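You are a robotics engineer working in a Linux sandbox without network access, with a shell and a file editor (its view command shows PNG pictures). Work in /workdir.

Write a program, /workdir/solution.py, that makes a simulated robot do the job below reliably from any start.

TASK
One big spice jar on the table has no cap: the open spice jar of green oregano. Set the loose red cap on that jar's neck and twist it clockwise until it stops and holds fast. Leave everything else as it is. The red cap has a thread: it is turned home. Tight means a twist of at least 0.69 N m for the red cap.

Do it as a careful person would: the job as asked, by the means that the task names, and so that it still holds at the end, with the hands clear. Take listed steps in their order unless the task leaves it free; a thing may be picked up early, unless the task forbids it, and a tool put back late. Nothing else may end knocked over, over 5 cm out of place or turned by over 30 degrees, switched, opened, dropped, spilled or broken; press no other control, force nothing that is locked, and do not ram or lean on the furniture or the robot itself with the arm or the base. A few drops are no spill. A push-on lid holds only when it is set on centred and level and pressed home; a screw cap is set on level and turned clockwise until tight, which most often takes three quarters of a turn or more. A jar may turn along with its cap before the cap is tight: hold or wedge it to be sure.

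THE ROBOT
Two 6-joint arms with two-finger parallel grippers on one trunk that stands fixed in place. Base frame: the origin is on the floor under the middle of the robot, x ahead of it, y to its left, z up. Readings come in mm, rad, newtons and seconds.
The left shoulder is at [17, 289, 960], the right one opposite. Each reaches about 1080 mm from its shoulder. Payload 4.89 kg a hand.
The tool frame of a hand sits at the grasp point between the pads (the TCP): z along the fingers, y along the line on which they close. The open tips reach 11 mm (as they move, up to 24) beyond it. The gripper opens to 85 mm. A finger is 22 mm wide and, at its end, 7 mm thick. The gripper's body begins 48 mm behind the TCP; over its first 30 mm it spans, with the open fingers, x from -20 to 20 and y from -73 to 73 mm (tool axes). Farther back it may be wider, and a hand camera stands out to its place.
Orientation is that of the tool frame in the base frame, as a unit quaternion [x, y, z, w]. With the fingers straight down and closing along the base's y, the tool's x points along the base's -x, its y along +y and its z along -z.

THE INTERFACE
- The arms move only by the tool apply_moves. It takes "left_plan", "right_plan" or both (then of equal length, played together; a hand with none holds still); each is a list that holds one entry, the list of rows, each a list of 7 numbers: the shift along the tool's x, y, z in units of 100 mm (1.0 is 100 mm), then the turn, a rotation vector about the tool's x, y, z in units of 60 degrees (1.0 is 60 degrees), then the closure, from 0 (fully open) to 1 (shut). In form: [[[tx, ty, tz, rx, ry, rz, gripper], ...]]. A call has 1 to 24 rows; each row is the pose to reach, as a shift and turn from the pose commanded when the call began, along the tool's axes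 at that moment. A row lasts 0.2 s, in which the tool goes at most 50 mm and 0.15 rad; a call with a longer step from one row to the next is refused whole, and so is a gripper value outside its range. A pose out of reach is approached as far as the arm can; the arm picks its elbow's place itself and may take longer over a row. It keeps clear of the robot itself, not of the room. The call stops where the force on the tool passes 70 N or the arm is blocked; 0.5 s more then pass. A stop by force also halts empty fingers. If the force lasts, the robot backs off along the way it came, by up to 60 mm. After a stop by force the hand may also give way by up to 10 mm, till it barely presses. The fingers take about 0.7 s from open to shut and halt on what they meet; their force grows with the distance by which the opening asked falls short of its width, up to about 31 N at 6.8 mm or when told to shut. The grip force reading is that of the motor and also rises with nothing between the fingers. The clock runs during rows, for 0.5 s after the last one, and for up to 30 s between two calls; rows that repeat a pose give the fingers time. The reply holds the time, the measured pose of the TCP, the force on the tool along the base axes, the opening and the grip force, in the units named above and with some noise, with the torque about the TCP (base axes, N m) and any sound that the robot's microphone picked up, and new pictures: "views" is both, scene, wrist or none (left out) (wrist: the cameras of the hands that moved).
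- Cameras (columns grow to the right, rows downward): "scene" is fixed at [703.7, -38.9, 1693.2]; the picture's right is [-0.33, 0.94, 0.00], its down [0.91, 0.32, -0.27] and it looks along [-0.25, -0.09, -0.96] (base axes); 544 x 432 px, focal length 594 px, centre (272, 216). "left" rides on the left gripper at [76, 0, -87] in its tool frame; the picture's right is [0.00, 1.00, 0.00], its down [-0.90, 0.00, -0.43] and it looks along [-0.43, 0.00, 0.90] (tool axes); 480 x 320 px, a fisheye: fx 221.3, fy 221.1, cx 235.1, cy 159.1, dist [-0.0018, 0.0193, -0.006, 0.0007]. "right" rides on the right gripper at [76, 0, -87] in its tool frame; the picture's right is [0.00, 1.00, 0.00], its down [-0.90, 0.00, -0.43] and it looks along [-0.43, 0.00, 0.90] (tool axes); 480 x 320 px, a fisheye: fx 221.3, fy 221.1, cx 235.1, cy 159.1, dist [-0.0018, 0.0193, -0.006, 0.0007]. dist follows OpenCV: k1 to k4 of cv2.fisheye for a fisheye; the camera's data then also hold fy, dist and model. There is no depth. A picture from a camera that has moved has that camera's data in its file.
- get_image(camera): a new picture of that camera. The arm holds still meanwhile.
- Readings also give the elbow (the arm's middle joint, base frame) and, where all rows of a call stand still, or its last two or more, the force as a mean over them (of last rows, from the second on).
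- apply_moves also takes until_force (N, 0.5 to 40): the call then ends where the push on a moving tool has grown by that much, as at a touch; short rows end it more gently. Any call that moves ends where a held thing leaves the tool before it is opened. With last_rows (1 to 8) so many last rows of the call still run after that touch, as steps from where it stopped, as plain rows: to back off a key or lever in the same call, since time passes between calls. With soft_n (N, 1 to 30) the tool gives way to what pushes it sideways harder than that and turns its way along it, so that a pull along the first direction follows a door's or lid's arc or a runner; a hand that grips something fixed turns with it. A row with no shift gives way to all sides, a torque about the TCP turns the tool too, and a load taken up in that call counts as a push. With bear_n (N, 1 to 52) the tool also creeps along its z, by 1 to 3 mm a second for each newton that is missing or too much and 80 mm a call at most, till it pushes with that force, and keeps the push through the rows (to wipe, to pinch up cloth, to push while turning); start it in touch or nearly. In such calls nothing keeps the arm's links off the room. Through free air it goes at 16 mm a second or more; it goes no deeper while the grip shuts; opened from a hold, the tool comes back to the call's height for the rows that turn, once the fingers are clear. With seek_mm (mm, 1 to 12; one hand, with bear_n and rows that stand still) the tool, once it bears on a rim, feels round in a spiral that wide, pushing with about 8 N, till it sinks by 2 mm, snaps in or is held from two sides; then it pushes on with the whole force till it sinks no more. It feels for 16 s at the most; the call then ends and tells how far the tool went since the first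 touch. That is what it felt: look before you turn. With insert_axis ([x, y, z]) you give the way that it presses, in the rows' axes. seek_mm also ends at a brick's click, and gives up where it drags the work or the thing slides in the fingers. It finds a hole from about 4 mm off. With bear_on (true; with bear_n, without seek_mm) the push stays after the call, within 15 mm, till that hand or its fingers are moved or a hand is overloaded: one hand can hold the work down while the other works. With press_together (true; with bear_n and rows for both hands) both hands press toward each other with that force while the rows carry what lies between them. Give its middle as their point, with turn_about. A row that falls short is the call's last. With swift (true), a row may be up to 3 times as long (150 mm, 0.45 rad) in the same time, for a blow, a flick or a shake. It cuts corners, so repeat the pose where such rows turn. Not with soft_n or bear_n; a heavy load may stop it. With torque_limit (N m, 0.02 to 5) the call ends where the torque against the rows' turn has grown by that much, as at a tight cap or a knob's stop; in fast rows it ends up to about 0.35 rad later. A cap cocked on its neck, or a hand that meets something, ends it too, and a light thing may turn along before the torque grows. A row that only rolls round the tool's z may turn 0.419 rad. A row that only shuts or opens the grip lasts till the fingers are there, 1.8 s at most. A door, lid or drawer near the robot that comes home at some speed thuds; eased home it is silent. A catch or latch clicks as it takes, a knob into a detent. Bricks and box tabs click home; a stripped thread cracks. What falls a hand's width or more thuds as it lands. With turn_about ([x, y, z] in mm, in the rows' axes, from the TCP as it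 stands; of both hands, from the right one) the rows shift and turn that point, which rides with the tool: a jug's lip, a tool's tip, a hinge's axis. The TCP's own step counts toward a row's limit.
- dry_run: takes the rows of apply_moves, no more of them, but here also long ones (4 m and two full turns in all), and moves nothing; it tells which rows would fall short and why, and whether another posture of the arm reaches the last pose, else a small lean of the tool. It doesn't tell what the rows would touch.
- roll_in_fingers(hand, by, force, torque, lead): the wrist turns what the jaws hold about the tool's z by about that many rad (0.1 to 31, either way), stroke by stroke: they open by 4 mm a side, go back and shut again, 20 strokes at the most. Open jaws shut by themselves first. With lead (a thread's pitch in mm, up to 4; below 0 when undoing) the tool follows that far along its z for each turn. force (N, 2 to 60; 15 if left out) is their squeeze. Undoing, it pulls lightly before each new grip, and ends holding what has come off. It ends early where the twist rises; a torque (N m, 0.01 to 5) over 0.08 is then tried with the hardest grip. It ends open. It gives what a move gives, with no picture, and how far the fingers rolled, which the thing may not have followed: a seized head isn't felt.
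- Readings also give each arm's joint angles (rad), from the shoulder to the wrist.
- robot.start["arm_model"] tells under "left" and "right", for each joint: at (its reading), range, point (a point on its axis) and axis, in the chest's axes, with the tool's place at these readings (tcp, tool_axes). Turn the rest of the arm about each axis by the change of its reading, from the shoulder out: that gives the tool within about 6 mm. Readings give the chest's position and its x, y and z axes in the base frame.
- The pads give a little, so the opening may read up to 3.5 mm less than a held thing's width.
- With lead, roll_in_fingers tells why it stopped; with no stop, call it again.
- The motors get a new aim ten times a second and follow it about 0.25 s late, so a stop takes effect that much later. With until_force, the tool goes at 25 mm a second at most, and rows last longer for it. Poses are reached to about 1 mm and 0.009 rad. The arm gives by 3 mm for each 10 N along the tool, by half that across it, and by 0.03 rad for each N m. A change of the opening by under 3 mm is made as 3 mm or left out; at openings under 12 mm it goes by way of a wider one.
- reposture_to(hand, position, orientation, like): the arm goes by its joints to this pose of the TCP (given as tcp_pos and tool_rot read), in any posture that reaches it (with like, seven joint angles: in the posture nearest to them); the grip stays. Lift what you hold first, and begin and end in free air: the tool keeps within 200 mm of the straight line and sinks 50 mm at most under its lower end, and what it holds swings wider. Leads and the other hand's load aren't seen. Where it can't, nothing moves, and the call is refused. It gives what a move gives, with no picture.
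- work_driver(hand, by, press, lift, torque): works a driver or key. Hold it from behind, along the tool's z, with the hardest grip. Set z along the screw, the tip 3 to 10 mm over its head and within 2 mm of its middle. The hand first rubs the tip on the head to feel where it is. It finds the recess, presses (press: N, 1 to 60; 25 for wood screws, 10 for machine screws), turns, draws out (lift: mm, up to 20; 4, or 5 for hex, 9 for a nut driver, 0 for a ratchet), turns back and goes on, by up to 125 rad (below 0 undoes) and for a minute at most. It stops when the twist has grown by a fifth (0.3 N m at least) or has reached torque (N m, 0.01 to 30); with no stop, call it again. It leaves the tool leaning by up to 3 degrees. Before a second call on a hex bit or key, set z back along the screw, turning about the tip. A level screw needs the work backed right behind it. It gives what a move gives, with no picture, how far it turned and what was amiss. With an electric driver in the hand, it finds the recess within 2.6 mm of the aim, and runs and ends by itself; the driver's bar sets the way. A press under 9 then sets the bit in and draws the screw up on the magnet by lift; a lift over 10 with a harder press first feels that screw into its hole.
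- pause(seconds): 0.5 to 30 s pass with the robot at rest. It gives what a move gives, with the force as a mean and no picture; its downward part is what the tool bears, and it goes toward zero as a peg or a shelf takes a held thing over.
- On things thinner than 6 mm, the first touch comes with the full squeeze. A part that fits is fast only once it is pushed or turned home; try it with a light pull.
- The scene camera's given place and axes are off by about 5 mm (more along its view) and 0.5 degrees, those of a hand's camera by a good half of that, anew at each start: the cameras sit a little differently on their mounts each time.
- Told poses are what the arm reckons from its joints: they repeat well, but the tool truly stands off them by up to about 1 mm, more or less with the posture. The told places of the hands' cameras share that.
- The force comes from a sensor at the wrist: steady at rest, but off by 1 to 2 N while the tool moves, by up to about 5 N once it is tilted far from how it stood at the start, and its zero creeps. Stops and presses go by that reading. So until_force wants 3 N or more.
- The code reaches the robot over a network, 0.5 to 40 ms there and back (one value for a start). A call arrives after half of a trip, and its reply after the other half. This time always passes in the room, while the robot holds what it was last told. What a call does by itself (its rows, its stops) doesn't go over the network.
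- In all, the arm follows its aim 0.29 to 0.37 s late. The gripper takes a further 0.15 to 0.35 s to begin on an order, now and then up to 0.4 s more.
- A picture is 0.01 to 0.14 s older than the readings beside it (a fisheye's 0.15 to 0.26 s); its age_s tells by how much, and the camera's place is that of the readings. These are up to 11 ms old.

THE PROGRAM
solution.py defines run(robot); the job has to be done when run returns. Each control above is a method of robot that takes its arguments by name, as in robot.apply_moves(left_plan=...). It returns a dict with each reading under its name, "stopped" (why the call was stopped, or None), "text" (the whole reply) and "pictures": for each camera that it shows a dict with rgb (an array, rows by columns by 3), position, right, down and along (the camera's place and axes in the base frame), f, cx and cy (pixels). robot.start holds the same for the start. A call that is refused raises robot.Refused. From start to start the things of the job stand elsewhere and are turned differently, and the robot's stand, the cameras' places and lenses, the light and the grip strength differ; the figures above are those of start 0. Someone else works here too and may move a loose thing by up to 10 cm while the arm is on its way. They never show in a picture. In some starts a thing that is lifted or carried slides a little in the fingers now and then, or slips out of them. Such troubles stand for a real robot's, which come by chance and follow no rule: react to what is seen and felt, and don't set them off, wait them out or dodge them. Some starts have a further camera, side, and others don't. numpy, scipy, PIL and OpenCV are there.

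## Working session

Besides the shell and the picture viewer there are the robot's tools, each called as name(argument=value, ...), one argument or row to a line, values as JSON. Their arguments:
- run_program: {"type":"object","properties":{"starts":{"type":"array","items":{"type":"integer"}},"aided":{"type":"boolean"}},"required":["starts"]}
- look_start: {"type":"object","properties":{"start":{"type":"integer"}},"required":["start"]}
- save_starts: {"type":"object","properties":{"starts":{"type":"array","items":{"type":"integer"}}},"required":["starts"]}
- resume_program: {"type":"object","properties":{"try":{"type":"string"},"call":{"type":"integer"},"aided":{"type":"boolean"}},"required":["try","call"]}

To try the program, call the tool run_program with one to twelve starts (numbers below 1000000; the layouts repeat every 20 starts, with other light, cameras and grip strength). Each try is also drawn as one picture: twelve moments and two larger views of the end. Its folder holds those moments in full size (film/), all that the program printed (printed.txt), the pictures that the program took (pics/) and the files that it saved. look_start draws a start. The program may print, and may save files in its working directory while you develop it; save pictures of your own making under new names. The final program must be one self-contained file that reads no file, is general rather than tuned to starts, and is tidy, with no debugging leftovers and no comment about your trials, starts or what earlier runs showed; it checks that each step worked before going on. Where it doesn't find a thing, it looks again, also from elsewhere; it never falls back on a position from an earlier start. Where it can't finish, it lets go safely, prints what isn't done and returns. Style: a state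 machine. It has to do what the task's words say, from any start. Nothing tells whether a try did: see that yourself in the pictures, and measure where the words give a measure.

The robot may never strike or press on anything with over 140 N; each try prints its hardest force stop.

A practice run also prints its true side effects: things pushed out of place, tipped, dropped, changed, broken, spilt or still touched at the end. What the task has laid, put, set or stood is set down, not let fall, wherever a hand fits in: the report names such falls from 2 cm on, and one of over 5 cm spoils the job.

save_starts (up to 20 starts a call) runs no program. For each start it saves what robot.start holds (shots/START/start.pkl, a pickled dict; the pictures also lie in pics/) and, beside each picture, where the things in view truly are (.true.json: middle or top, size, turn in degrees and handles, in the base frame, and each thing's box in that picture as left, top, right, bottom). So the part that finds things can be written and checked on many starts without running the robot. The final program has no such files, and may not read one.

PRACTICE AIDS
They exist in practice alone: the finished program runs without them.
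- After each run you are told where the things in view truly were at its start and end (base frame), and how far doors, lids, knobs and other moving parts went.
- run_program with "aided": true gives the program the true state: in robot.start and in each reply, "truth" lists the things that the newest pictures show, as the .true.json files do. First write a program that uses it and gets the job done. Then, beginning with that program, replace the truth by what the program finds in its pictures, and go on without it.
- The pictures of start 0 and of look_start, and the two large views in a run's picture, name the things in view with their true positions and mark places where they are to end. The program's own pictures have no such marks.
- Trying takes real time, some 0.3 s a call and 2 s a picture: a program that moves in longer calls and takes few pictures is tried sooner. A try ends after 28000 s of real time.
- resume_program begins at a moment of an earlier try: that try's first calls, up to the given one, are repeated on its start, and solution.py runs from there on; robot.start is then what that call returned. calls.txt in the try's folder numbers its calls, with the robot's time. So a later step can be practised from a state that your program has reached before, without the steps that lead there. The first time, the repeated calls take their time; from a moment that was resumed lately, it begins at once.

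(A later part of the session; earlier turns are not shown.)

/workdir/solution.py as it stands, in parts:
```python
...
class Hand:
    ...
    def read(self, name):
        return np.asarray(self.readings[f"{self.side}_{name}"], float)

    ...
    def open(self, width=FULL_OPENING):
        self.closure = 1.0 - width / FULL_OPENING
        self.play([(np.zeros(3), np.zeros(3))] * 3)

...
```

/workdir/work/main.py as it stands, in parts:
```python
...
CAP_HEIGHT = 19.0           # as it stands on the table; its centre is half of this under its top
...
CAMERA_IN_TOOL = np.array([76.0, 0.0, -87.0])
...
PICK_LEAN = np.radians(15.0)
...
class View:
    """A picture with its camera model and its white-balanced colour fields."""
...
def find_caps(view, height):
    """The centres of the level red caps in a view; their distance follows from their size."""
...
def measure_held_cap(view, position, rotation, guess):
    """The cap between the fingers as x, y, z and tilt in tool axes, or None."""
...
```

View /workdir/runs/016_start470123/film.png

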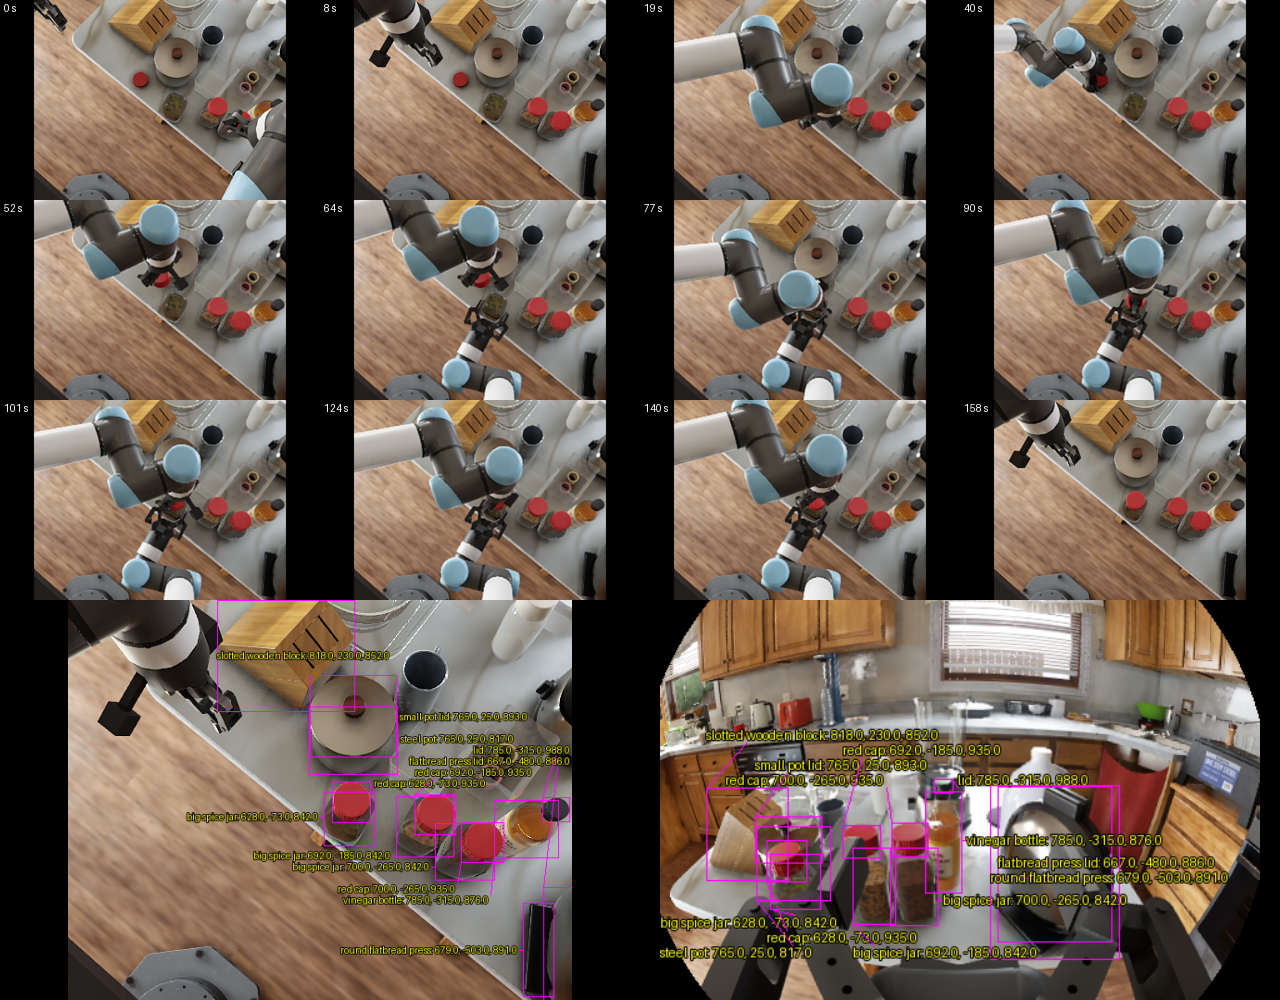

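run_program(
  starts=[68172,205793,148594,487515,615016,323397,499278,712919,2539,544039,284265,510649],
)

```text
start 68172: the program ran to its end; ended at 155 s after 81 calls; force stops 0; side effects: none; picture: runs/017_start68172/film.png
truly, at the start (base frame, mm): big spice jar middle [675.0, 47.0, 842.0], turned -85.0 degrees; red cap middle [750.0, -215.0, 935.0], turned -164.0 degrees; red cap middle [742.0, -135.0, 935.0], turned -172.0 degrees; lid middle [835.0, -265.0, 988.0], turned -130.0 degrees; big spice jar middle [750.0, -215.0, 842.0], turned -164.0 degrees; big spice jar middle [742.0, -135.0, 842.0], turned -172.0 degrees; flatbread press lid middle [717.0, -430.0, 886.0], turned to 0.0 degrees (shut 0.0, open 60.0); small pot lid middle [815.0, 75.0, 893.0], turned 180.0 degrees; slotted wooden block middle [868.0, 280.0, 852.0], turned 179.0 degrees; red cap middle [700.0, 150.0, 769.0], turned 180.0 degrees; vinegar bottle middle [835.0, -265.0, 876.0], turned -130.0 degrees; round flatbread press middle [729.0, -453.0, 891.0], turned -152.0 degrees; steel pot middle [815.0, 75.0, 817.0], turned 180.0 degrees
truly, at the end (base frame, mm): big spice jar middle [674.0, 47.0, 842.0], turned -85.0 degrees; red cap middle [674.0, 47.0, 935.0], turned 56.0 degrees; small pot lid middle [815.0, 75.0, 893.0], turned 180.0 degrees; red cap middle [742.0, -135.0, 935.0], turned -172.0 degrees; flatbread press lid middle [717.0, -430.0, 886.0], turned to 0.0 degrees (shut 0.0, open 60.0); red cap middle [750.0, -215.0, 935.0], turned -164.0 degrees; round flatbread press middle [729.0, -453.0, 891.0], turned -152.0 degrees; steel pot middle [815.0, 75.0, 817.0], turned 180.0 degrees; lid middle [835.0, -265.0, 988.0], turned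 -130.0 degrees; big spice jar middle [742.0, -135.0, 842.0], turned -172.0 degrees; big spice jar middle [750.0, -215.0, 842.0], turned -164.0 degrees
truly, parts that move: flatbread press lid turns from 0 (shut) to 60 (open) degrees: 0 at the start, 0 to 0 on the way, 0 at the end
Done: the cap is on the jar, turned by 265 degrees and tightened with 1.01 N m.

start 205793: the program ran to its end; ended at 158 s after 80 calls; force stops 0; side effects: none; picture: runs/017_start205793/film.png
truly, at the start (base frame, mm): big spice jar middle [679.0, -81.0, 842.0], turned -174.0 degrees; red cap middle [742.0, -235.0, 935.0], turned -172.0 degrees; red cap middle [750.0, -315.0, 935.0], turned -164.0 degrees; lid middle [835.0, -365.0, 988.0], turned -130.0 degrees; red cap middle [700.0, 50.0, 769.0], turned -180.0 degrees; big spice jar middle [742.0, -235.0, 842.0], turned -172.0 degrees; big spice jar middle [750.0, -315.0, 842.0], turned -164.0 degrees; slotted wooden block middle [868.0, 180.0, 852.0], turned 179.0 degrees; flatbread press lid middle [717.0, -530.0, 886.0], turned to 0.0 degrees (shut 0.0, open 60.0); small pot lid middle [815.0, -25.0, 893.0], turned -180.0 degrees
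truly, at the end (base frame, mm): big spice jar middle [679.0, -80.0, 842.0], turned -173.0 degrees; red cap middle [679.0, -80.0, 935.0], turned 34.0 degrees; small pot lid middle [815.0, -25.0, 893.0], turned -180.0 degrees; red cap middle [750.0, -315.0, 935.0], turned -164.0 degrees; red cap middle [742.0, -235.0, 935.0], turned -172.0 degrees; slotted wooden block middle [868.0, 180.0, 852.0], turned 179.0 degrees; flatbread press lid middle [717.0, -530.0, 886.0], turned to 0.0 degrees (shut 0.0, open 60.0); steel pot middle [815.0, -25.0, 817.0], turned -180.0 degrees; big spice jar middle [750.0, -315.0, 842.0], turned -164.0 degrees; lid middle [835.0, -365.0, 988.0], turned -130.0 degrees; big spice jar middle [742.0, -235.0, 842.0], turned -172.0 degrees
truly, parts that move: flatbread press lid turns from 0 (shut) to 60 (open) degrees: 0 at the start, 0 to 0 on the way, 0 at the end
Done: the cap is on the jar, turned by 262 degrees and tightened with 1.01 N m.

start 148594: the program ran to its end; ended at 153 s after 77 calls; force stops 0; side effects: none; picture: runs/017_start148594/film.png
truly, at the start (base frame, mm): big spice jar middle [682.0, -40.0, 842.0], turned 70.0 degrees; red cap middle [742.0, -235.0, 935.0], turned -172.0 degrees; red cap middle [750.0, -315.0, 935.0], turned -164.0 degrees; big spice jar middle [742.0, -235.0, 842.0], turned -172.0 degrees; red cap middle [700.0, 50.0, 769.0], turned 180.0 degrees; lid middle [835.0, -365.0, 988.0], turned -130.0 degrees; big spice jar middle [750.0, -315.0, 842.0], turned -164.0 degrees; slotted wooden block middle [868.0, 180.0, 852.0], turned 179.0 degrees; small pot lid middle [815.0, -25.0, 893.0], turned 180.0 degrees; vinegar bottle middle [835.0, -365.0, 876.0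], turned -130.0 degrees; steel pot middle [815.0, -25.0, 817.0], turned 180.0 degrees; clear food tub middle [847.0, -172.0, 820.0], turned 180.0 degrees; flatbread press lid middle [717.0, -530.0, 886.0], turned to 0.0 degrees (shut 0.0, open 60.0)
truly, at the end (base frame, mm): big spice jar middle [682.0, -38.0, 842.0], turned 71.0 degrees; red cap middle [682.0, -38.0, 935.0], turned 48.0 degrees; small pot lid middle [815.0, -25.0, 893.0], turned 180.0 degrees; red cap middle [750.0, -315.0, 935.0], turned -164.0 degrees; red cap middle [742.0, -235.0, 935.0], turned -172.0 degrees; slotted wooden block middle [868.0, 180.0, 852.0], turned 179.0 degrees; steel pot middle [815.0, -25.0, 817.0], turned 180.0 degrees; flatbread press lid middle [717.0, -530.0, 886.0], turned to 0.0 degrees (shut 0.0, open 60.0); big spice jar middle [750.0, -315.0, 842.0], turned -164.0 degrees; lid middle [835.0, -365.0, 988.0], turned -130.0 degrees; big spice jar middle [742.0, -235.0, 842.0], turned -172.0 degrees
truly, parts that move: flatbread press lid turns from 0 (shut) to 60 (open) degrees: 0 at the start, 0 to 0 on the way, 0 at the end
Done: the cap is on the jar, turned by 261 degrees and tightened with 1.01 N m.

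start 487515: the program ran to its end; ended at 159 s after 83 calls; force stops 0; side effects: none; picture: runs/017_start487515/film.png
truly, at the start (base frame, mm): big spice jar middle [632.0, -78.0, 842.0], turned 175.0 degrees; red cap middle [692.0, -185.0, 935.0], turned -172.0 degrees; red cap middle [700.0, -265.0, 935.0], turned -164.0 degrees; lid middle [785.0, -315.0, 988.0], turned -130.0 degrees; big spice jar middle [692.0, -185.0, 842.0], turned -172.0 degrees; big spice jar middle [700.0, -265.0, 842.0], turned -164.0 degrees; vinegar bottle middle [785.0, -315.0, 876.0], turned -130.0 degrees; flatbread press lid middle [667.0, -480.0, 886.0], turned to 0.0 degrees (shut 0.0, open 60.0); clear food tub middle [797.0, -122.0, 820.0], turned 180.0 degrees; small pot lid middle [765.0, 25.0, 893.0], turned 180.0 degrees; round flatbread press middle [679.0, -503.0, 891.0], turned -152.0 degrees; white cap middle [865.0, -515.0, 1029.0], turned -160.0 degrees; clear bag middle [885.0, -225.0, 808.0]; red cap middle [650.0, 100.0, 769.0], turned 180.0 degrees; napkin ring middle [859.0, -225.0, 777.0], turned -180.0 degrees; steel pot middle [765.0, 25.0, 817.0], turned 180.0 degrees
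truly, at the end (base frame, mm): big spice jar middle [631.0, -77.0, 842.0], turned 175.0 degrees; red cap middle [631.0, -77.0, 935.0], turned 32.0 degrees; small pot lid middle [765.0, 25.0, 893.0], turned 180.0 degrees; red cap middle [700.0, -265.0, 935.0], turned -164.0 degrees; red cap middle [692.0, -185.0, 935.0], turned -172.0 degrees; flatbread press lid middle [667.0, -480.0, 886.0], turned to 0.0 degrees (shut 0.0, open 60.0); lid middle [785.0, -315.0, 988.0], turned -130.0 degrees; steel pot middle [765.0, 25.0, 817.0], turned 180.0 degrees; big spice jar middle [700.0, -265.0, 842.0], turned -164.0 degrees; round flatbread press middle [679.0, -503.0, 891.0], turned -152.0 degrees; slotted wooden block middle [818.0, 230.0, 852.0], turned 179.0 degrees; big spice jar middle [692.0, -185.0, 842.0], turned -172.0 degrees; vinegar bottle middle [785.0, -315.0, 876.0], turned -130.0 degrees
truly, parts that move: flatbread press lid turns from 0 (shut) to 60 (open) degrees: 0 at the start, 0 to 0 on the way, 0 at the end
Done: the cap is on the jar, turned by 262 degrees and tightened with 1.02 N m.

start 615016: the program ran to its end; ended at 161 s after 83 calls; force stops 0; side effects: none; picture: runs/017_start615016/film.png
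truly, at the start (base frame, mm): big spice jar middle [626.0, 20.0, 842.0], turned -96.0 degrees; red cap middle [692.0, -135.0, 935.0], turned -172.0 degrees; red cap middle [700.0, -215.0, 935.0], turned -164.0 degrees; lid middle [785.0, -265.0, 988.0], turned -130.0 degrees; big spice jar middle [692.0, -135.0, 842.0], turned -172.0 degrees; big spice jar middle [700.0, -215.0, 842.0], turned -164.0 degrees; small pot lid middle [765.0, 75.0, 893.0], turned -180.0 degrees; red cap middle [650.0, 150.0, 769.0], turned -180.0 degrees; vinegar bottle middle [785.0, -265.0, 876.0], turned -130.0 degrees; flatbread press lid middle [667.0, -430.0, 886.0], turned to 0.0 degrees (shut 0.0, open 60.0); slotted wooden block middle [818.0, 280.0, 852.0], turned 179.0 degrees; steel pot middle [765.0, 75.0, 817.0], turned -180.0 degrees; clear food tub middle [797.0, -72.0, 820.0], turned -180.0 degrees; round flatbread press middle [680.0, -453.0, 891.0], turned -152.0 degrees
truly, at the end (base frame, mm): big spice jar middle [625.0, 20.0, 842.0], turned -97.0 degrees; red cap middle [625.0, 20.0, 935.0], turned 39.0 degrees; small pot lid middle [765.0, 75.0, 893.0], turned -180.0 degrees; red cap middle [692.0, -135.0, 935.0], turned -172.0 degrees; flatbread press lid middle [667.0, -430.0, 886.0], turned to 0.0 degrees (shut 0.0, open 60.0); red cap middle [700.0, -215.0, 935.0], turned -164.0 degrees; steel pot middle [765.0, 75.0, 817.0], turned -180.0 degrees; round flatbread press middle [680.0, -453.0, 891.0], turned -152.0 degrees; lid middle [785.0, -265.0, 988.0], turned -130.0 degrees; big spice jar middle [692.0, -135.0, 842.0], turned -172.0 degrees; slotted wooden block middle [818.0, 280.0, 852.0], turned 179.0 degrees; big spice jar middle [700.0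, -215.0, 842.0], turned -164.0 degrees; clear food tub middle [797.0, -72.0, 820.0], turned -180.0 degrees; vinegar bottle middle [785.0, -265.0, 876.0], turned -130.0 degrees
truly, parts that move: flatbread press lid turns from 0 (shut) to 60 (open) degrees: 0 at the start, 0 to 0 on the way, 0 at the end
Done: the cap is on the jar, turned by 263 degrees and tightened with 1.02 N m.

start 323397: the program ran to its end; ended at 158 s after 81 calls; force stops 0; side effects: none; picture: runs/017_start323397/film.png
truly, at the start (base frame, mm): big spice jar middle [637.0, -61.0, 842.0], turned 87.0 degrees; red cap middle [700.0, -315.0, 935.0], turned -164.0 degrees; red cap middle [692.0, -235.0, 935.0], turned -172.0 degrees; lid middle [785.0, -365.0, 988.0], turned -130.0 degrees; big spice jar middle [700.0, -315.0, 842.0], turned -164.0 degrees; big spice jar middle [692.0, -235.0, 842.0], turned -172.0 degrees; vinegar bottle middle [785.0, -365.0, 876.0], turned -130.0 degrees; flatbread press lid middle [667.0, -530.0, 886.0], turned to 0.0 degrees (shut 0.0, open 60.0); clear food tub middle [797.0, -172.0, 820.0], turned 180.0 degrees; round flatbread press middle [679.0, -553.0, 891.0], turned -152.0 degrees; small pot lid middle [765.0, -25.0, 893.0], turned 180.0 degrees; red cap middle [650.0, 50.0, 769.0], turned 180.0 degrees; slotted wooden block middle [818.0, 180.0, 852.0], turned 179.0 degrees; clear bag middle [885.0, -275.0, 808.0]; napkin ring middle [859.0, -275.0, 777.0], turned -180.0 degrees; steel pot middle [765.0, -25.0, 817.0], turned 180.0 degrees
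truly, at the end (base frame, mm): big spice jar middle [638.0, -62.0, 842.0], turned 86.0 degrees; red cap middle [638.0, -62.0, 935.0], turned 33.0 degrees; red cap middle [700.0, -315.0, 935.0], turned -164.0 degrees; small pot lid middle [765.0, -25.0, 893.0], turned 180.0 degrees; red cap middle [692.0, -235.0, 935.0], turned -172.0 degrees; slotted wooden block middle [818.0, 180.0, 852.0], turned 179.0 degrees; flatbread press lid middle [667.0, -530.0, 886.0], turned to 0.0 degrees (shut 0.0, open 60.0); lid middle [785.0, -365.0, 988.0], turned -130.0 degrees; steel pot middle [765.0, -25.0, 817.0], turned 180.0 degrees; big spice jar middle [700.0, -315.0, 842.0], turned -164.0 degrees; big spice jar middle [692.0, -235.0, 842.0], turned -172.0 degrees; round flatbread press middle [679.0, -553.0, 891.0], turned -152.0 degrees; vinegar bottle middle [785.0, -365.0, 876.0], turned -130.0 degrees
truly, parts that move: flatbread press lid turns from 0 (shut) to 60 (open) degrees: 0 at the start, 0 to 0 on the way, 0 at the end
Done: the cap is on the jar, turned by 263 degrees and tightened with 1.02 N m.

start 499278: the program ran to its end; ended at 154 s after 78 calls; force stops 0; side effects: none; picture: runs/017_start499278/film.png
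truly, at the start (base frame, mm): big spice jar middle [638.0, -41.0, 842.0], turned 177.0 degrees; red cap middle [692.0, -185.0, 935.0], turned -172.0 degrees; red cap middle [700.0, -265.0, 935.0], turned -164.0 degrees; lid middle [785.0, -315.0, 988.0], turned -130.0 degrees; big spice jar middle [692.0, -185.0, 842.0], turned -172.0 degrees; big spice jar middle [700.0, -265.0, 842.0], turned -164.0 degrees; flatbread press lid middle [667.0, -480.0, 886.0], turned to 0.0 degrees (shut 0.0, open 60.0); vinegar bottle middle [785.0, -315.0, 876.0], turned -130.0 degrees; small pot lid middle [765.0, 25.0, 893.0], turned 180.0 degrees; red cap middle [650.0, 100.0, 769.0], turned 180.0 degrees; clear food tub middle [797.0, -122.0, 820.0], turned 180.0 degrees; round flatbread press middle [679.0, -503.0, 891.0], turned -152.0 degrees; slotted wooden block middle [818.0, 230.0, 852.0], turned 179.0 degrees
truly, at the end (base frame, mm): big spice jar middle [638.0, -39.0, 842.0], turned 178.0 degrees; red cap middle [638.0, -39.0, 935.0], turned 38.0 degrees; red cap middle [700.0, -265.0, 935.0], turned -164.0 degrees; small pot lid middle [765.0, 25.0, 893.0], turned 180.0 degrees; red cap middle [692.0, -185.0, 935.0], turned -172.0 degrees; flatbread press lid middle [667.0, -480.0, 886.0], turned to 0.0 degrees (shut 0.0, open 60.0); lid middle [785.0, -315.0, 988.0], turned -130.0 degrees; big spice jar middle [700.0, -265.0, 842.0], turned -164.0 degrees; round flatbread press middle [679.0, -503.0, 891.0], turned -152.0 degrees; steel pot middle [765.0, 25.0, 817.0], turned 180.0 degrees; slotted wooden block middle [818.0, 230.0, 852.0], turned 179.0 degrees; big spice jar middle [692.0, -185.0, 842.0], turned -172.0 degrees; vinegar bottle middle [785.0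, -315.0, 876.0], turned -130.0 degrees
truly, parts that move: flatbread press lid turns from 0 (shut) to 60 (open) degrees: 0 at the start, 0 to 0 on the way, 0 at the end
Done: the cap is on the jar, turned by 261 degrees and tightened with 1.01 N m.

start 712919: the program ran to its end; ended at 156 s after 81 calls; force stops 0; side effects: none; picture: runs/017_start712919/film.png
truly, at the start (base frame, mm): big spice jar middle [629.0, 15.0, 842.0], turned 10.0 degrees; red cap middle [692.0, -185.0, 935.0], turned -172.0 degrees; red cap middle [700.0, -265.0, 935.0], turned -164.0 degrees; lid middle [785.0, -315.0, 988.0], turned -130.0 degrees; big spice jar middle [692.0, -185.0, 842.0], turned -172.0 degrees; big spice jar middle [700.0, -265.0, 842.0], turned -164.0 degrees; flatbread press lid middle [667.0, -480.0, 886.0], turned to 0.0 degrees (shut 0.0, open 60.0); vinegar bottle middle [785.0, -315.0, 876.0], turned -130.0 degrees; round flatbread press middle [679.0, -503.0, 891.0], turned -152.0 degrees; clear food tub middle [797.0, -122.0, 820.0], turned 180.0 degrees; small pot lid middle [765.0, 25.0, 893.0], turned 180.0 degrees; red cap middle [650.0, 100.0, 769.0], turned 180.0 degrees
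truly, at the end (base frame, mm): big spice jar middle [629.0, 15.0, 842.0], turned 10.0 degrees; red cap middle [629.0, 15.0, 935.0], turned 55.0 degrees; red cap middle [700.0, -265.0, 935.0], turned -164.0 degrees; red cap middle [692.0, -185.0, 935.0], turned -172.0 degrees; small pot lid middle [765.0, 25.0, 893.0], turned 180.0 degrees; flatbread press lid middle [667.0, -480.0, 886.0], turned to 0.0 degrees (shut 0.0, open 60.0); lid middle [785.0, -315.0, 988.0], turned -130.0 degrees; big spice jar middle [700.0, -265.0, 842.0], turned -164.0 degrees; round flatbread press middle [679.0, -503.0, 891.0], turned -152.0 degrees; big spice jar middle [692.0, -185.0, 842.0], turned -172.0 degrees; steel pot middle [765.0, 25.0, 817.0], turned 180.0 degrees; slotted wooden block middle [818.0, 230.0, 852.0], turned 179.0 degrees; vinegar bottle middle [785.0, -315.0, 876.0], turned -130.0 degrees
truly, parts that move: flatbread press lid turns from 0 (shut) to 60 (open) degrees: 0 at the start, 0 to 0 on the way, 0 at the end
Done: the cap is on the jar, turned by 263 degrees and tightened with 1.03 N m.

start 2539: the program ran to its end; ended at 157 s after 80 calls; force stops 0; side effects: none; picture: runs/017_start2539/film.png
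truly, at the start (base frame, mm): big spice jar middle [629.0, 15.0, 842.0], turned 10.0 degrees; red cap middle [700.0, -265.0, 935.0], turned -164.0 degrees; red cap middle [692.0, -185.0, 935.0], turned -172.0 degrees; lid middle [785.0, -315.0, 988.0], turned -130.0 degrees; big spice jar middle [700.0, -265.0, 842.0], turned -164.0 degrees; big spice jar middle [692.0, -185.0, 842.0], turned -172.0 degrees; vinegar bottle middle [785.0, -315.0, 876.0], turned -130.0 degrees; flatbread press lid middle [667.0, -480.0, 886.0], turned to 0.0 degrees (shut 0.0, open 60.0); round flatbread press middle [679.0, -503.0, 891.0], turned -152.0 degrees; clear food tub middle [797.0, -122.0, 820.0], turned 180.0 degrees; red cap middle [650.0, 100.0, 769.0], turned 180.0 degrees; small pot lid middle [765.0, 25.0, 893.0], turned 180.0 degrees; clear bag middle [885.0, -225.0, 808.0]; napkin ring middle [859.0, -225.0, 777.0], turned -180.0 degrees; slotted wooden block middle [818.0, 230.0, 852.0], turned 179.0 degrees; gallon jug middle [869.0, -528.0, 891.0], turned -160.0 degrees
truly, at the end (base frame, mm): big spice jar middle [629.0, 14.0, 842.0], turned 9.0 degrees; red cap middle [629.0, 14.0, 935.0], turned 55.0 degrees; small pot lid middle [765.0, 25.0, 893.0], turned 180.0 degrees; red cap middle [700.0, -265.0, 935.0], turned -164.0 degrees; steel pot middle [765.0, 25.0, 817.0], turned 180.0 degrees; red cap middle [692.0, -185.0, 935.0], turned -172.0 degrees; flatbread press lid middle [667.0, -480.0, 886.0], turned to 0.0 degrees (shut 0.0, open 60.0); slotted wooden block middle [818.0, 230.0, 852.0], turned 179.0 degrees; lid middle [785.0, -315.0, 988.0], turned -130.0 degrees; big spice jar middle [700.0, -265.0, 842.0], turned -164.0 degrees; round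 flatbread press middle [679.0, -503.0, 891.0], turned -152.0 degrees; big spice jar middle [692.0, -185.0, 842.0], turned -172.0 degrees; clear food tub middle [797.0, -122.0, 820.0], turned 180.0 degrees; vinegar bottle middle [785.0, -315.0, 876.0], turned -130.0 degrees
truly, parts that move: flatbread press lid turns from 0 (shut) to 60 (open) degrees: 0 at the start, 0 to 0 on the way, 0 at the end
Done: the cap is on the jar, turned by 263 degrees and tightened with 1.02 N m.

start 544039: the program ran to its end; ended at 156 s after 78 calls; force stops 0; side effects: none; picture: runs/017_start544039/film.png
truly, at the start (base frame, mm): big spice jar middle [629.0, 15.0, 842.0], turned 10.0 degrees; red cap middle [692.0, -185.0, 935.0], turned -172.0 degrees; red cap middle [700.0, -265.0, 935.0], turned -164.0 degrees; big spice jar middle [692.0, -185.0, 842.0], turned -172.0 degrees; lid middle [785.0, -315.0, 988.0], turned -130.0 degrees; big spice jar middle [700.0, -265.0, 842.0], turned -164.0 degrees; vinegar bottle middle [785.0, -315.0, 876.0], turned -130.0 degrees; flatbread press lid middle [667.0, -480.0, 886.0], turned to 0.0 degrees (shut 0.0, open 60.0); small pot lid middle [765.0, 25.0, 893.0], turned -180.0 degrees; clear food tub middle [797.0, -122.0, 820.0], turned -180.0 degrees; round flatbread press middle [680.0, -503.0, 891.0], turned -152.0 degrees; red cap middle [650.0, 100.0, 769.0], turned -180.0 degrees; steel pot middle [765.0, 25.0, 817.0], turned -180.0 degrees; slotted wooden block middle [818.0, 230.0, 852.0], turned 179.0 degrees; napkin ring middle [859.0, -225.0, 777.0], turned -180.0 degrees; clear bag middle [885.0, -225.0, 808.0]
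truly, at the end (base frame, mm): big spice jar middle [629.0, 15.0, 842.0], turned 9.0 degrees; red cap middle [629.0, 15.0, 935.0], turned 28.0 degrees; red cap middle [700.0, -265.0, 935.0], turned -164.0 degrees; small pot lid middle [765.0, 25.0, 893.0], turned -180.0 degrees; red cap middle [692.0, -185.0, 935.0], turned -172.0 degrees; flatbread press lid middle [667.0, -480.0, 886.0], turned to 0.0 degrees (shut 0.0, open 60.0); lid middle [785.0, -315.0, 988.0], turned -130.0 degrees; steel pot middle [765.0, 25.0, 817.0], turned -180.0 degrees; big spice jar middle [700.0, -265.0, 842.0], turned -164.0 degrees; round flatbread press middle [680.0, -503.0, 891.0], turned -152.0 degrees; slotted wooden block middle [818.0, 230.0, 852.0], turned 179.0 degrees; big spice jar middle [692.0, -185.0, 842.0], turned -172.0 degrees; vinegar bottle middle [785.0, -315.0, 876.0], turned -130.0 degrees
truly, parts that move: flatbread press lid turns from 0 (shut) to 60 (open) degrees: 0 at the start, 0 to 0 on the way, 0 at the end
Done: the cap is on the jar, turned by 285 degrees and tightened with 1.03 N m.

start 284265: the program ran to its end; ended at 160 s after 81 calls; force stops 0; side effects: none; picture: runs/017_start284265/film.png
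truly, at the start (base frame, mm): big spice jar middle [633.0, 31.0, 842.0], turned -17.0 degrees; red cap middle [692.0, -135.0, 935.0], turned -172.0 degrees; red cap middle [700.0, -215.0, 935.0], turned -164.0 degrees; lid middle [785.0, -265.0, 988.0], turned -130.0 degrees; slotted wooden block middle [818.0, 280.0, 852.0], turned 179.0 degrees; big spice jar middle [692.0, -135.0, 842.0], turned -172.0 degrees; big spice jar middle [700.0, -215.0, 842.0], turned -164.0 degrees; flatbread press lid middle [667.0, -430.0, 886.0], turned to 0.0 degrees (shut 0.0, open 60.0); vinegar bottle middle [785.0, -265.0, 876.0], turned -130.0 degrees; red cap middle [650.0, 150.0, 769.0], turned -180.0 degrees; small pot lid middle [765.0, 75.0, 893.0], turned -180.0 degrees; round flatbread press middle [680.0, -453.0, 891.0], turned -152.0 degrees; casserole lid middle [1015.0, 235.0, 919.0], turned 180.0 degrees; clear food tub middle [797.0, -72.0, 820.0], turned -180.0 degrees; steel pot middle [765.0, 75.0, 817.0], turned -180.0 degrees; white cap middle [865.0, -465.0, 1029.0], turned -160.0 degrees
truly, at the end (base frame, mm): big spice jar middle [633.0, 31.0, 842.0], turned -18.0 degrees; red cap middle [633.0, 31.0, 935.0], turned 45.0 degrees; small pot lid middle [765.0, 75.0, 893.0], turned -180.0 degrees; red cap middle [692.0, -135.0, 935.0], turned -172.0 degrees; steel pot middle [765.0, 75.0, 817.0], turned -180.0 degrees; flatbread press lid middle [667.0, -430.0, 886.0], turned to 0.0 degrees (shut 0.0, open 60.0); red cap middle [700.0, -215.0, 935.0], turned -164.0 degrees; big spice jar middle [692.0, -135.0, 842.0], turned -172.0 degrees; round flatbread press middle [680.0, -453.0, 891.0], turned -152.0 degrees; slotted wooden block middle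 [818.0, 280.0, 852.0], turned 179.0 degrees; lid middle [785.0, -265.0, 988.0], turned -130.0 degrees; clear food tub middle [797.0, -72.0, 820.0], turned -180.0 degrees; big spice jar middle [700.0, -215.0, 842.0], turned -164.0 degrees; tall mug middle [923.0, 28.0, 823.0], turned 10.0 degrees; vinegar bottle middle [785.0, -265.0, 876.0], turned -130.0 degrees
truly, parts that move: flatbread press lid turns from 0 (shut) to 60 (open) degrees: 0 at the start, 0 to 0 on the way, 0 at the end
Done: the cap is on the jar, turned by 263 degrees and tightened with 1.02 N m.

start 510649: the program ran to its end; ended at 157 s after 81 calls; force stops 0; side effects: none; picture: runs/017_start510649/film.png
truly, at the start (base frame, mm): big spice jar middle [627.0, -65.0, 842.0], turned 179.0 degrees; lid middle [785.0, -315.0, 988.0], turned -130.0 degrees; red cap middle [700.0, -265.0, 935.0], turned -164.0 degrees; red cap middle [692.0, -185.0, 935.0], turned -172.0 degrees; flatbread press lid middle [667.0, -480.0, 886.0], turned to 0.0 degrees (shut 0.0, open 60.0); big spice jar middle [700.0, -265.0, 842.0], turned -164.0 degrees; vinegar bottle middle [785.0, -315.0, 876.0], turned -130.0 degrees; white cap middle [865.0, -515.0, 1029.0], turned -160.0 degrees; round flatbread press middle [679.0, -503.0, 891.0], turned -152.0 degrees; big spice jar middle [692.0, -185.0, 842.0], turned -172.0 degrees; small pot lid middle [765.0, 25.0, 893.0], turned 180.0 degrees; red cap middle [650.0, 100.0, 769.0], turned 180.0 degrees; gallon jug middle [869.0, -528.0, 891.0], turned -160.0 degrees; slotted wooden block middle [818.0, 230.0, 852.0], turned 179.0 degrees; steel pot middle [765.0, 25.0, 817.0], turned 180.0 degrees; clear food tub middle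 [797.0, -122.0, 820.0], turned 180.0 degrees
truly, at the end (base frame, mm): big spice jar middle [627.0, -65.0, 842.0], turned 178.0 degrees; red cap middle [627.0, -65.0, 935.0], turned 32.0 degrees; small pot lid middle [765.0, 25.0, 893.0], turned 180.0 degrees; red cap middle [700.0, -265.0, 935.0], turned -164.0 degrees; red cap middle [692.0, -185.0, 935.0], turned -172.0 degrees; flatbread press lid middle [667.0, -480.0, 886.0], turned to 0.0 degrees (shut 0.0, open 60.0); steel pot middle [765.0, 25.0, 817.0], turned 180.0 degrees; lid middle [785.0, -315.0, 988.0], turned -130.0 degrees; slotted wooden block middle [818.0, 230.0, 852.0], turned 179.0 degrees; big spice jar middle [700.0, -265.0, 842.0], turned -164.0 degrees; round flatbread press middle [679.0, -503.0, 891.0], turned -152.0 degrees; big spice jar middle [692.0, -185.0, 842.0], turned -172.0 degrees; vinegar bottle middle [785.0, -315.0, 876.0], turned -130.0 degrees; clear food tub middle [797.0, -122.0, 820.0], turned 180.0 degrees
truly, parts that move: flatbread press lid turns from 0 (shut) to 60 (open) degrees: 0 at the start, 0 to 0 on the way, 0 at the end
Done: the cap is on the jar, turned by 262 degrees and tightened with 1.04 N m.
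```

```bash
cd /workdir; head -5 runs/017_start2539/calls.txt | cut -c1-200; ls runs/017_start2539/pics | head -40 | tr '\n' ' '; echo; cat runs/017_start2539/pics/$(ls runs/017_start2539/pics | grep json | tail -1) | head -c 700; echo
python - <<'E'
import ast,re
s=open('/workdir/solution.py').read(); t=ast.parse(s)
names=[n.name for n in ast.walk(t) if isinstance(n,(ast.FunctionDef,ast.ClassDef))]
names+=[x.id for n in t.body if isinstance(n,ast.Assign) for x in ast.walk(n.targets[0]) if isinstance(x,ast.Name)]
print('unused:',[n for n in names if len(re.findall(r'\b'+n+r'\b',s))<2])
print('longest line',max(map(len,s.splitlines())),'lines',len(s.splitlines()))
print([l.strip() for l in s.splitlines() if re.search(r'truth|pickle|[^.]open\(|trial|debug|print\(',l)])
E
```

```text
1 2.5 s apply_moves
2 6.1 s reposture_to
3 8.0 s apply_moves
4 8.0 s get_image
5 8.0 s get_image
000_left.json 000_left.png 000_right.json 000_right.png 000_scene.json 000_scene.png 005_left.json 005_left.png 006_scene.json 006_scene.png 008_left.json 008_left.png 010_left.json 010_left.png 013_left.json 013_left.png 017_left.json 017_left.png 019_left.json 019_left.png 023_left.json 023_left.png 027_left.json 027_left.png 032_left.json 032_left.png 038_left.json 038_left.png 044_left.json 044_left.png 049_left.json 049_left.png 050_left.json 050_left.png 054_left.json 054_left.png 100_left.json 100_left.png 
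{"position": [608.3, -17.2, 1085.6], "right": [-0.8143, 0.5805, 0.0023], "down": [0.5243, 0.7338, 0.4319], "along": [0.249, 0.3529, -0.902], "f": 221.3, "cx": 235.1, "cy": 159.1, "fy": 221.1, "dist": [-0.0018, 0.0193, -0.006, 0.0007], "model": "fisheye", "age_s": 0.18}
unused: []
longest line 109 lines 705
['def open(self, width=FULL_OPENING):', 'print(f"Done: the cap is on the jar, turned by {np.degrees(self.turned):.0f} degrees "', 'print(f"Not done: the cap is not known to be tight on the jar, because {self.setbacks[-1]}.")']
```

```bash
cd /workdir/work; cat > t9.py <<'E'
# slide of the cap in the fingers: from the look before closing to the last in-hand look
import glob,json,cv2,numpy as np
from main import *
CAM=np.array([[0,1,0],[-0.90,0,-0.43],[-0.43,0,0.90]]); CAM=CAM/np.linalg.norm(CAM,axis=1,keepdims=True)
def load(f):
    p=json.load(open(f)); p['rgb']=cv2.imread(f[:-4]+'png')[:,:,::-1].copy()
    R=Rotation.from_matrix(np.array([p['right'],p['down'],p['along']]).T@CAM)
    return View(p),np.array(p['position'])-R.apply(CAMERA_IN_TOOL),R
out=[]
for d in sorted(glob.glob('/workdir/runs/01[67]_start*')):
    F=sorted(glob.glob(d+'/pics/*_left.json'))[1:]
    nscene=len(glob.glob(d+'/pics/*_scene.json'))-1
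    P=[load(f) for f in F]
    i=int(np.argmin([p[1][2] for p in P])); v,p,R=P[i]
    c=min(find_caps(v,CAP_HEIGHT),key=lambda c:c[2]); z0=R.inv().apply(c-p)[2]
    v,p,R=P[-2]; h=measure_held_cap(v,p,R,np.array([0,0,z0,PICK_LEAN]))
    if h is None: print(d,'no fit'); continue
    out.append(h[2]-z0)
    print(d[18:],'surveys',nscene,'looks after pick',len(P)-1-i,'slide %.1f'%(h[2]-z0),'tilt %.1f'%np.degrees(h[3]))
print(np.sort(np.round(out,1)))
E
python t9.py
```

```text
start326630 surveys 1 looks after pick 6 slide -0.0 tilt 14.7
start335001 surveys 1 looks after pick 7 slide -0.2 tilt 14.2
start38208 surveys 1 looks after pick 6 slide 0.0 tilt 14.8
start470123 surveys 1 looks after pick 6 slide 0.5 tilt 13.7
start610509 surveys 1 looks after pick 7 slide 9.0 tilt 13.4
start694927 surveys 1 looks after pick 7 slide -0.5 tilt 14.2
start816640 surveys 1 looks after pick 7 slide 0.1 tilt 13.3
start850831 surveys 1 looks after pick 7 slide -1.1 tilt 12.6
start854826 surveys 1 looks after pick 7 slide -0.1 tilt 14.6
start905184 surveys 1 looks after pick 7 slide -0.2 tilt 11.6
start969985 surveys 1 looks after pick 7 slide 0.2 tilt 13.5
start972462 surveys 1 looks after pick 6 slide -0.6 tilt 14.8
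start148594 surveys 1 looks after pick 6 slide -0.1 tilt 14.5
start205793 surveys 1 looks after pick 7 slide 7.8 tilt 13.2
start2539 surveys 1 looks after pick 6 slide 5.5 tilt 13.8
start284265 surveys 1 looks after pick 6 slide 0.5 tilt 14.3
start323397 surveys 1 looks after pick 6 slide 0.0 tilt 15.1
start487515 surveys 1 looks after pick 7 slide 4.1 tilt 14.1
start499278 surveys 1 looks after pick 6 slide 0.2 tilt 13.5
start510649 surveys 1 looks after pick 7 slide 13.4 tilt 12.0
start544039 surveys 1 looks after pick 6 slide 0.1 tilt 12.3
start615016 surveys 1 looks after pick 7 slide -0.1 tilt 13.5
start68172 surveys 1 looks after pick 6 slide 0.2 tilt 15.1
start712919 surveys 1 looks after pick 6 slide 5.2 tilt 15.0
[-1.1 -0.6 -0.5 -0.2 -0.2 -0.1 -0.1 -0.1  0.   0.   0.   0.1  0.1  0.2
  0.2  0.2  0.5  0.5  4.1  5.2  5.5  7.8  9.  13.4]
```

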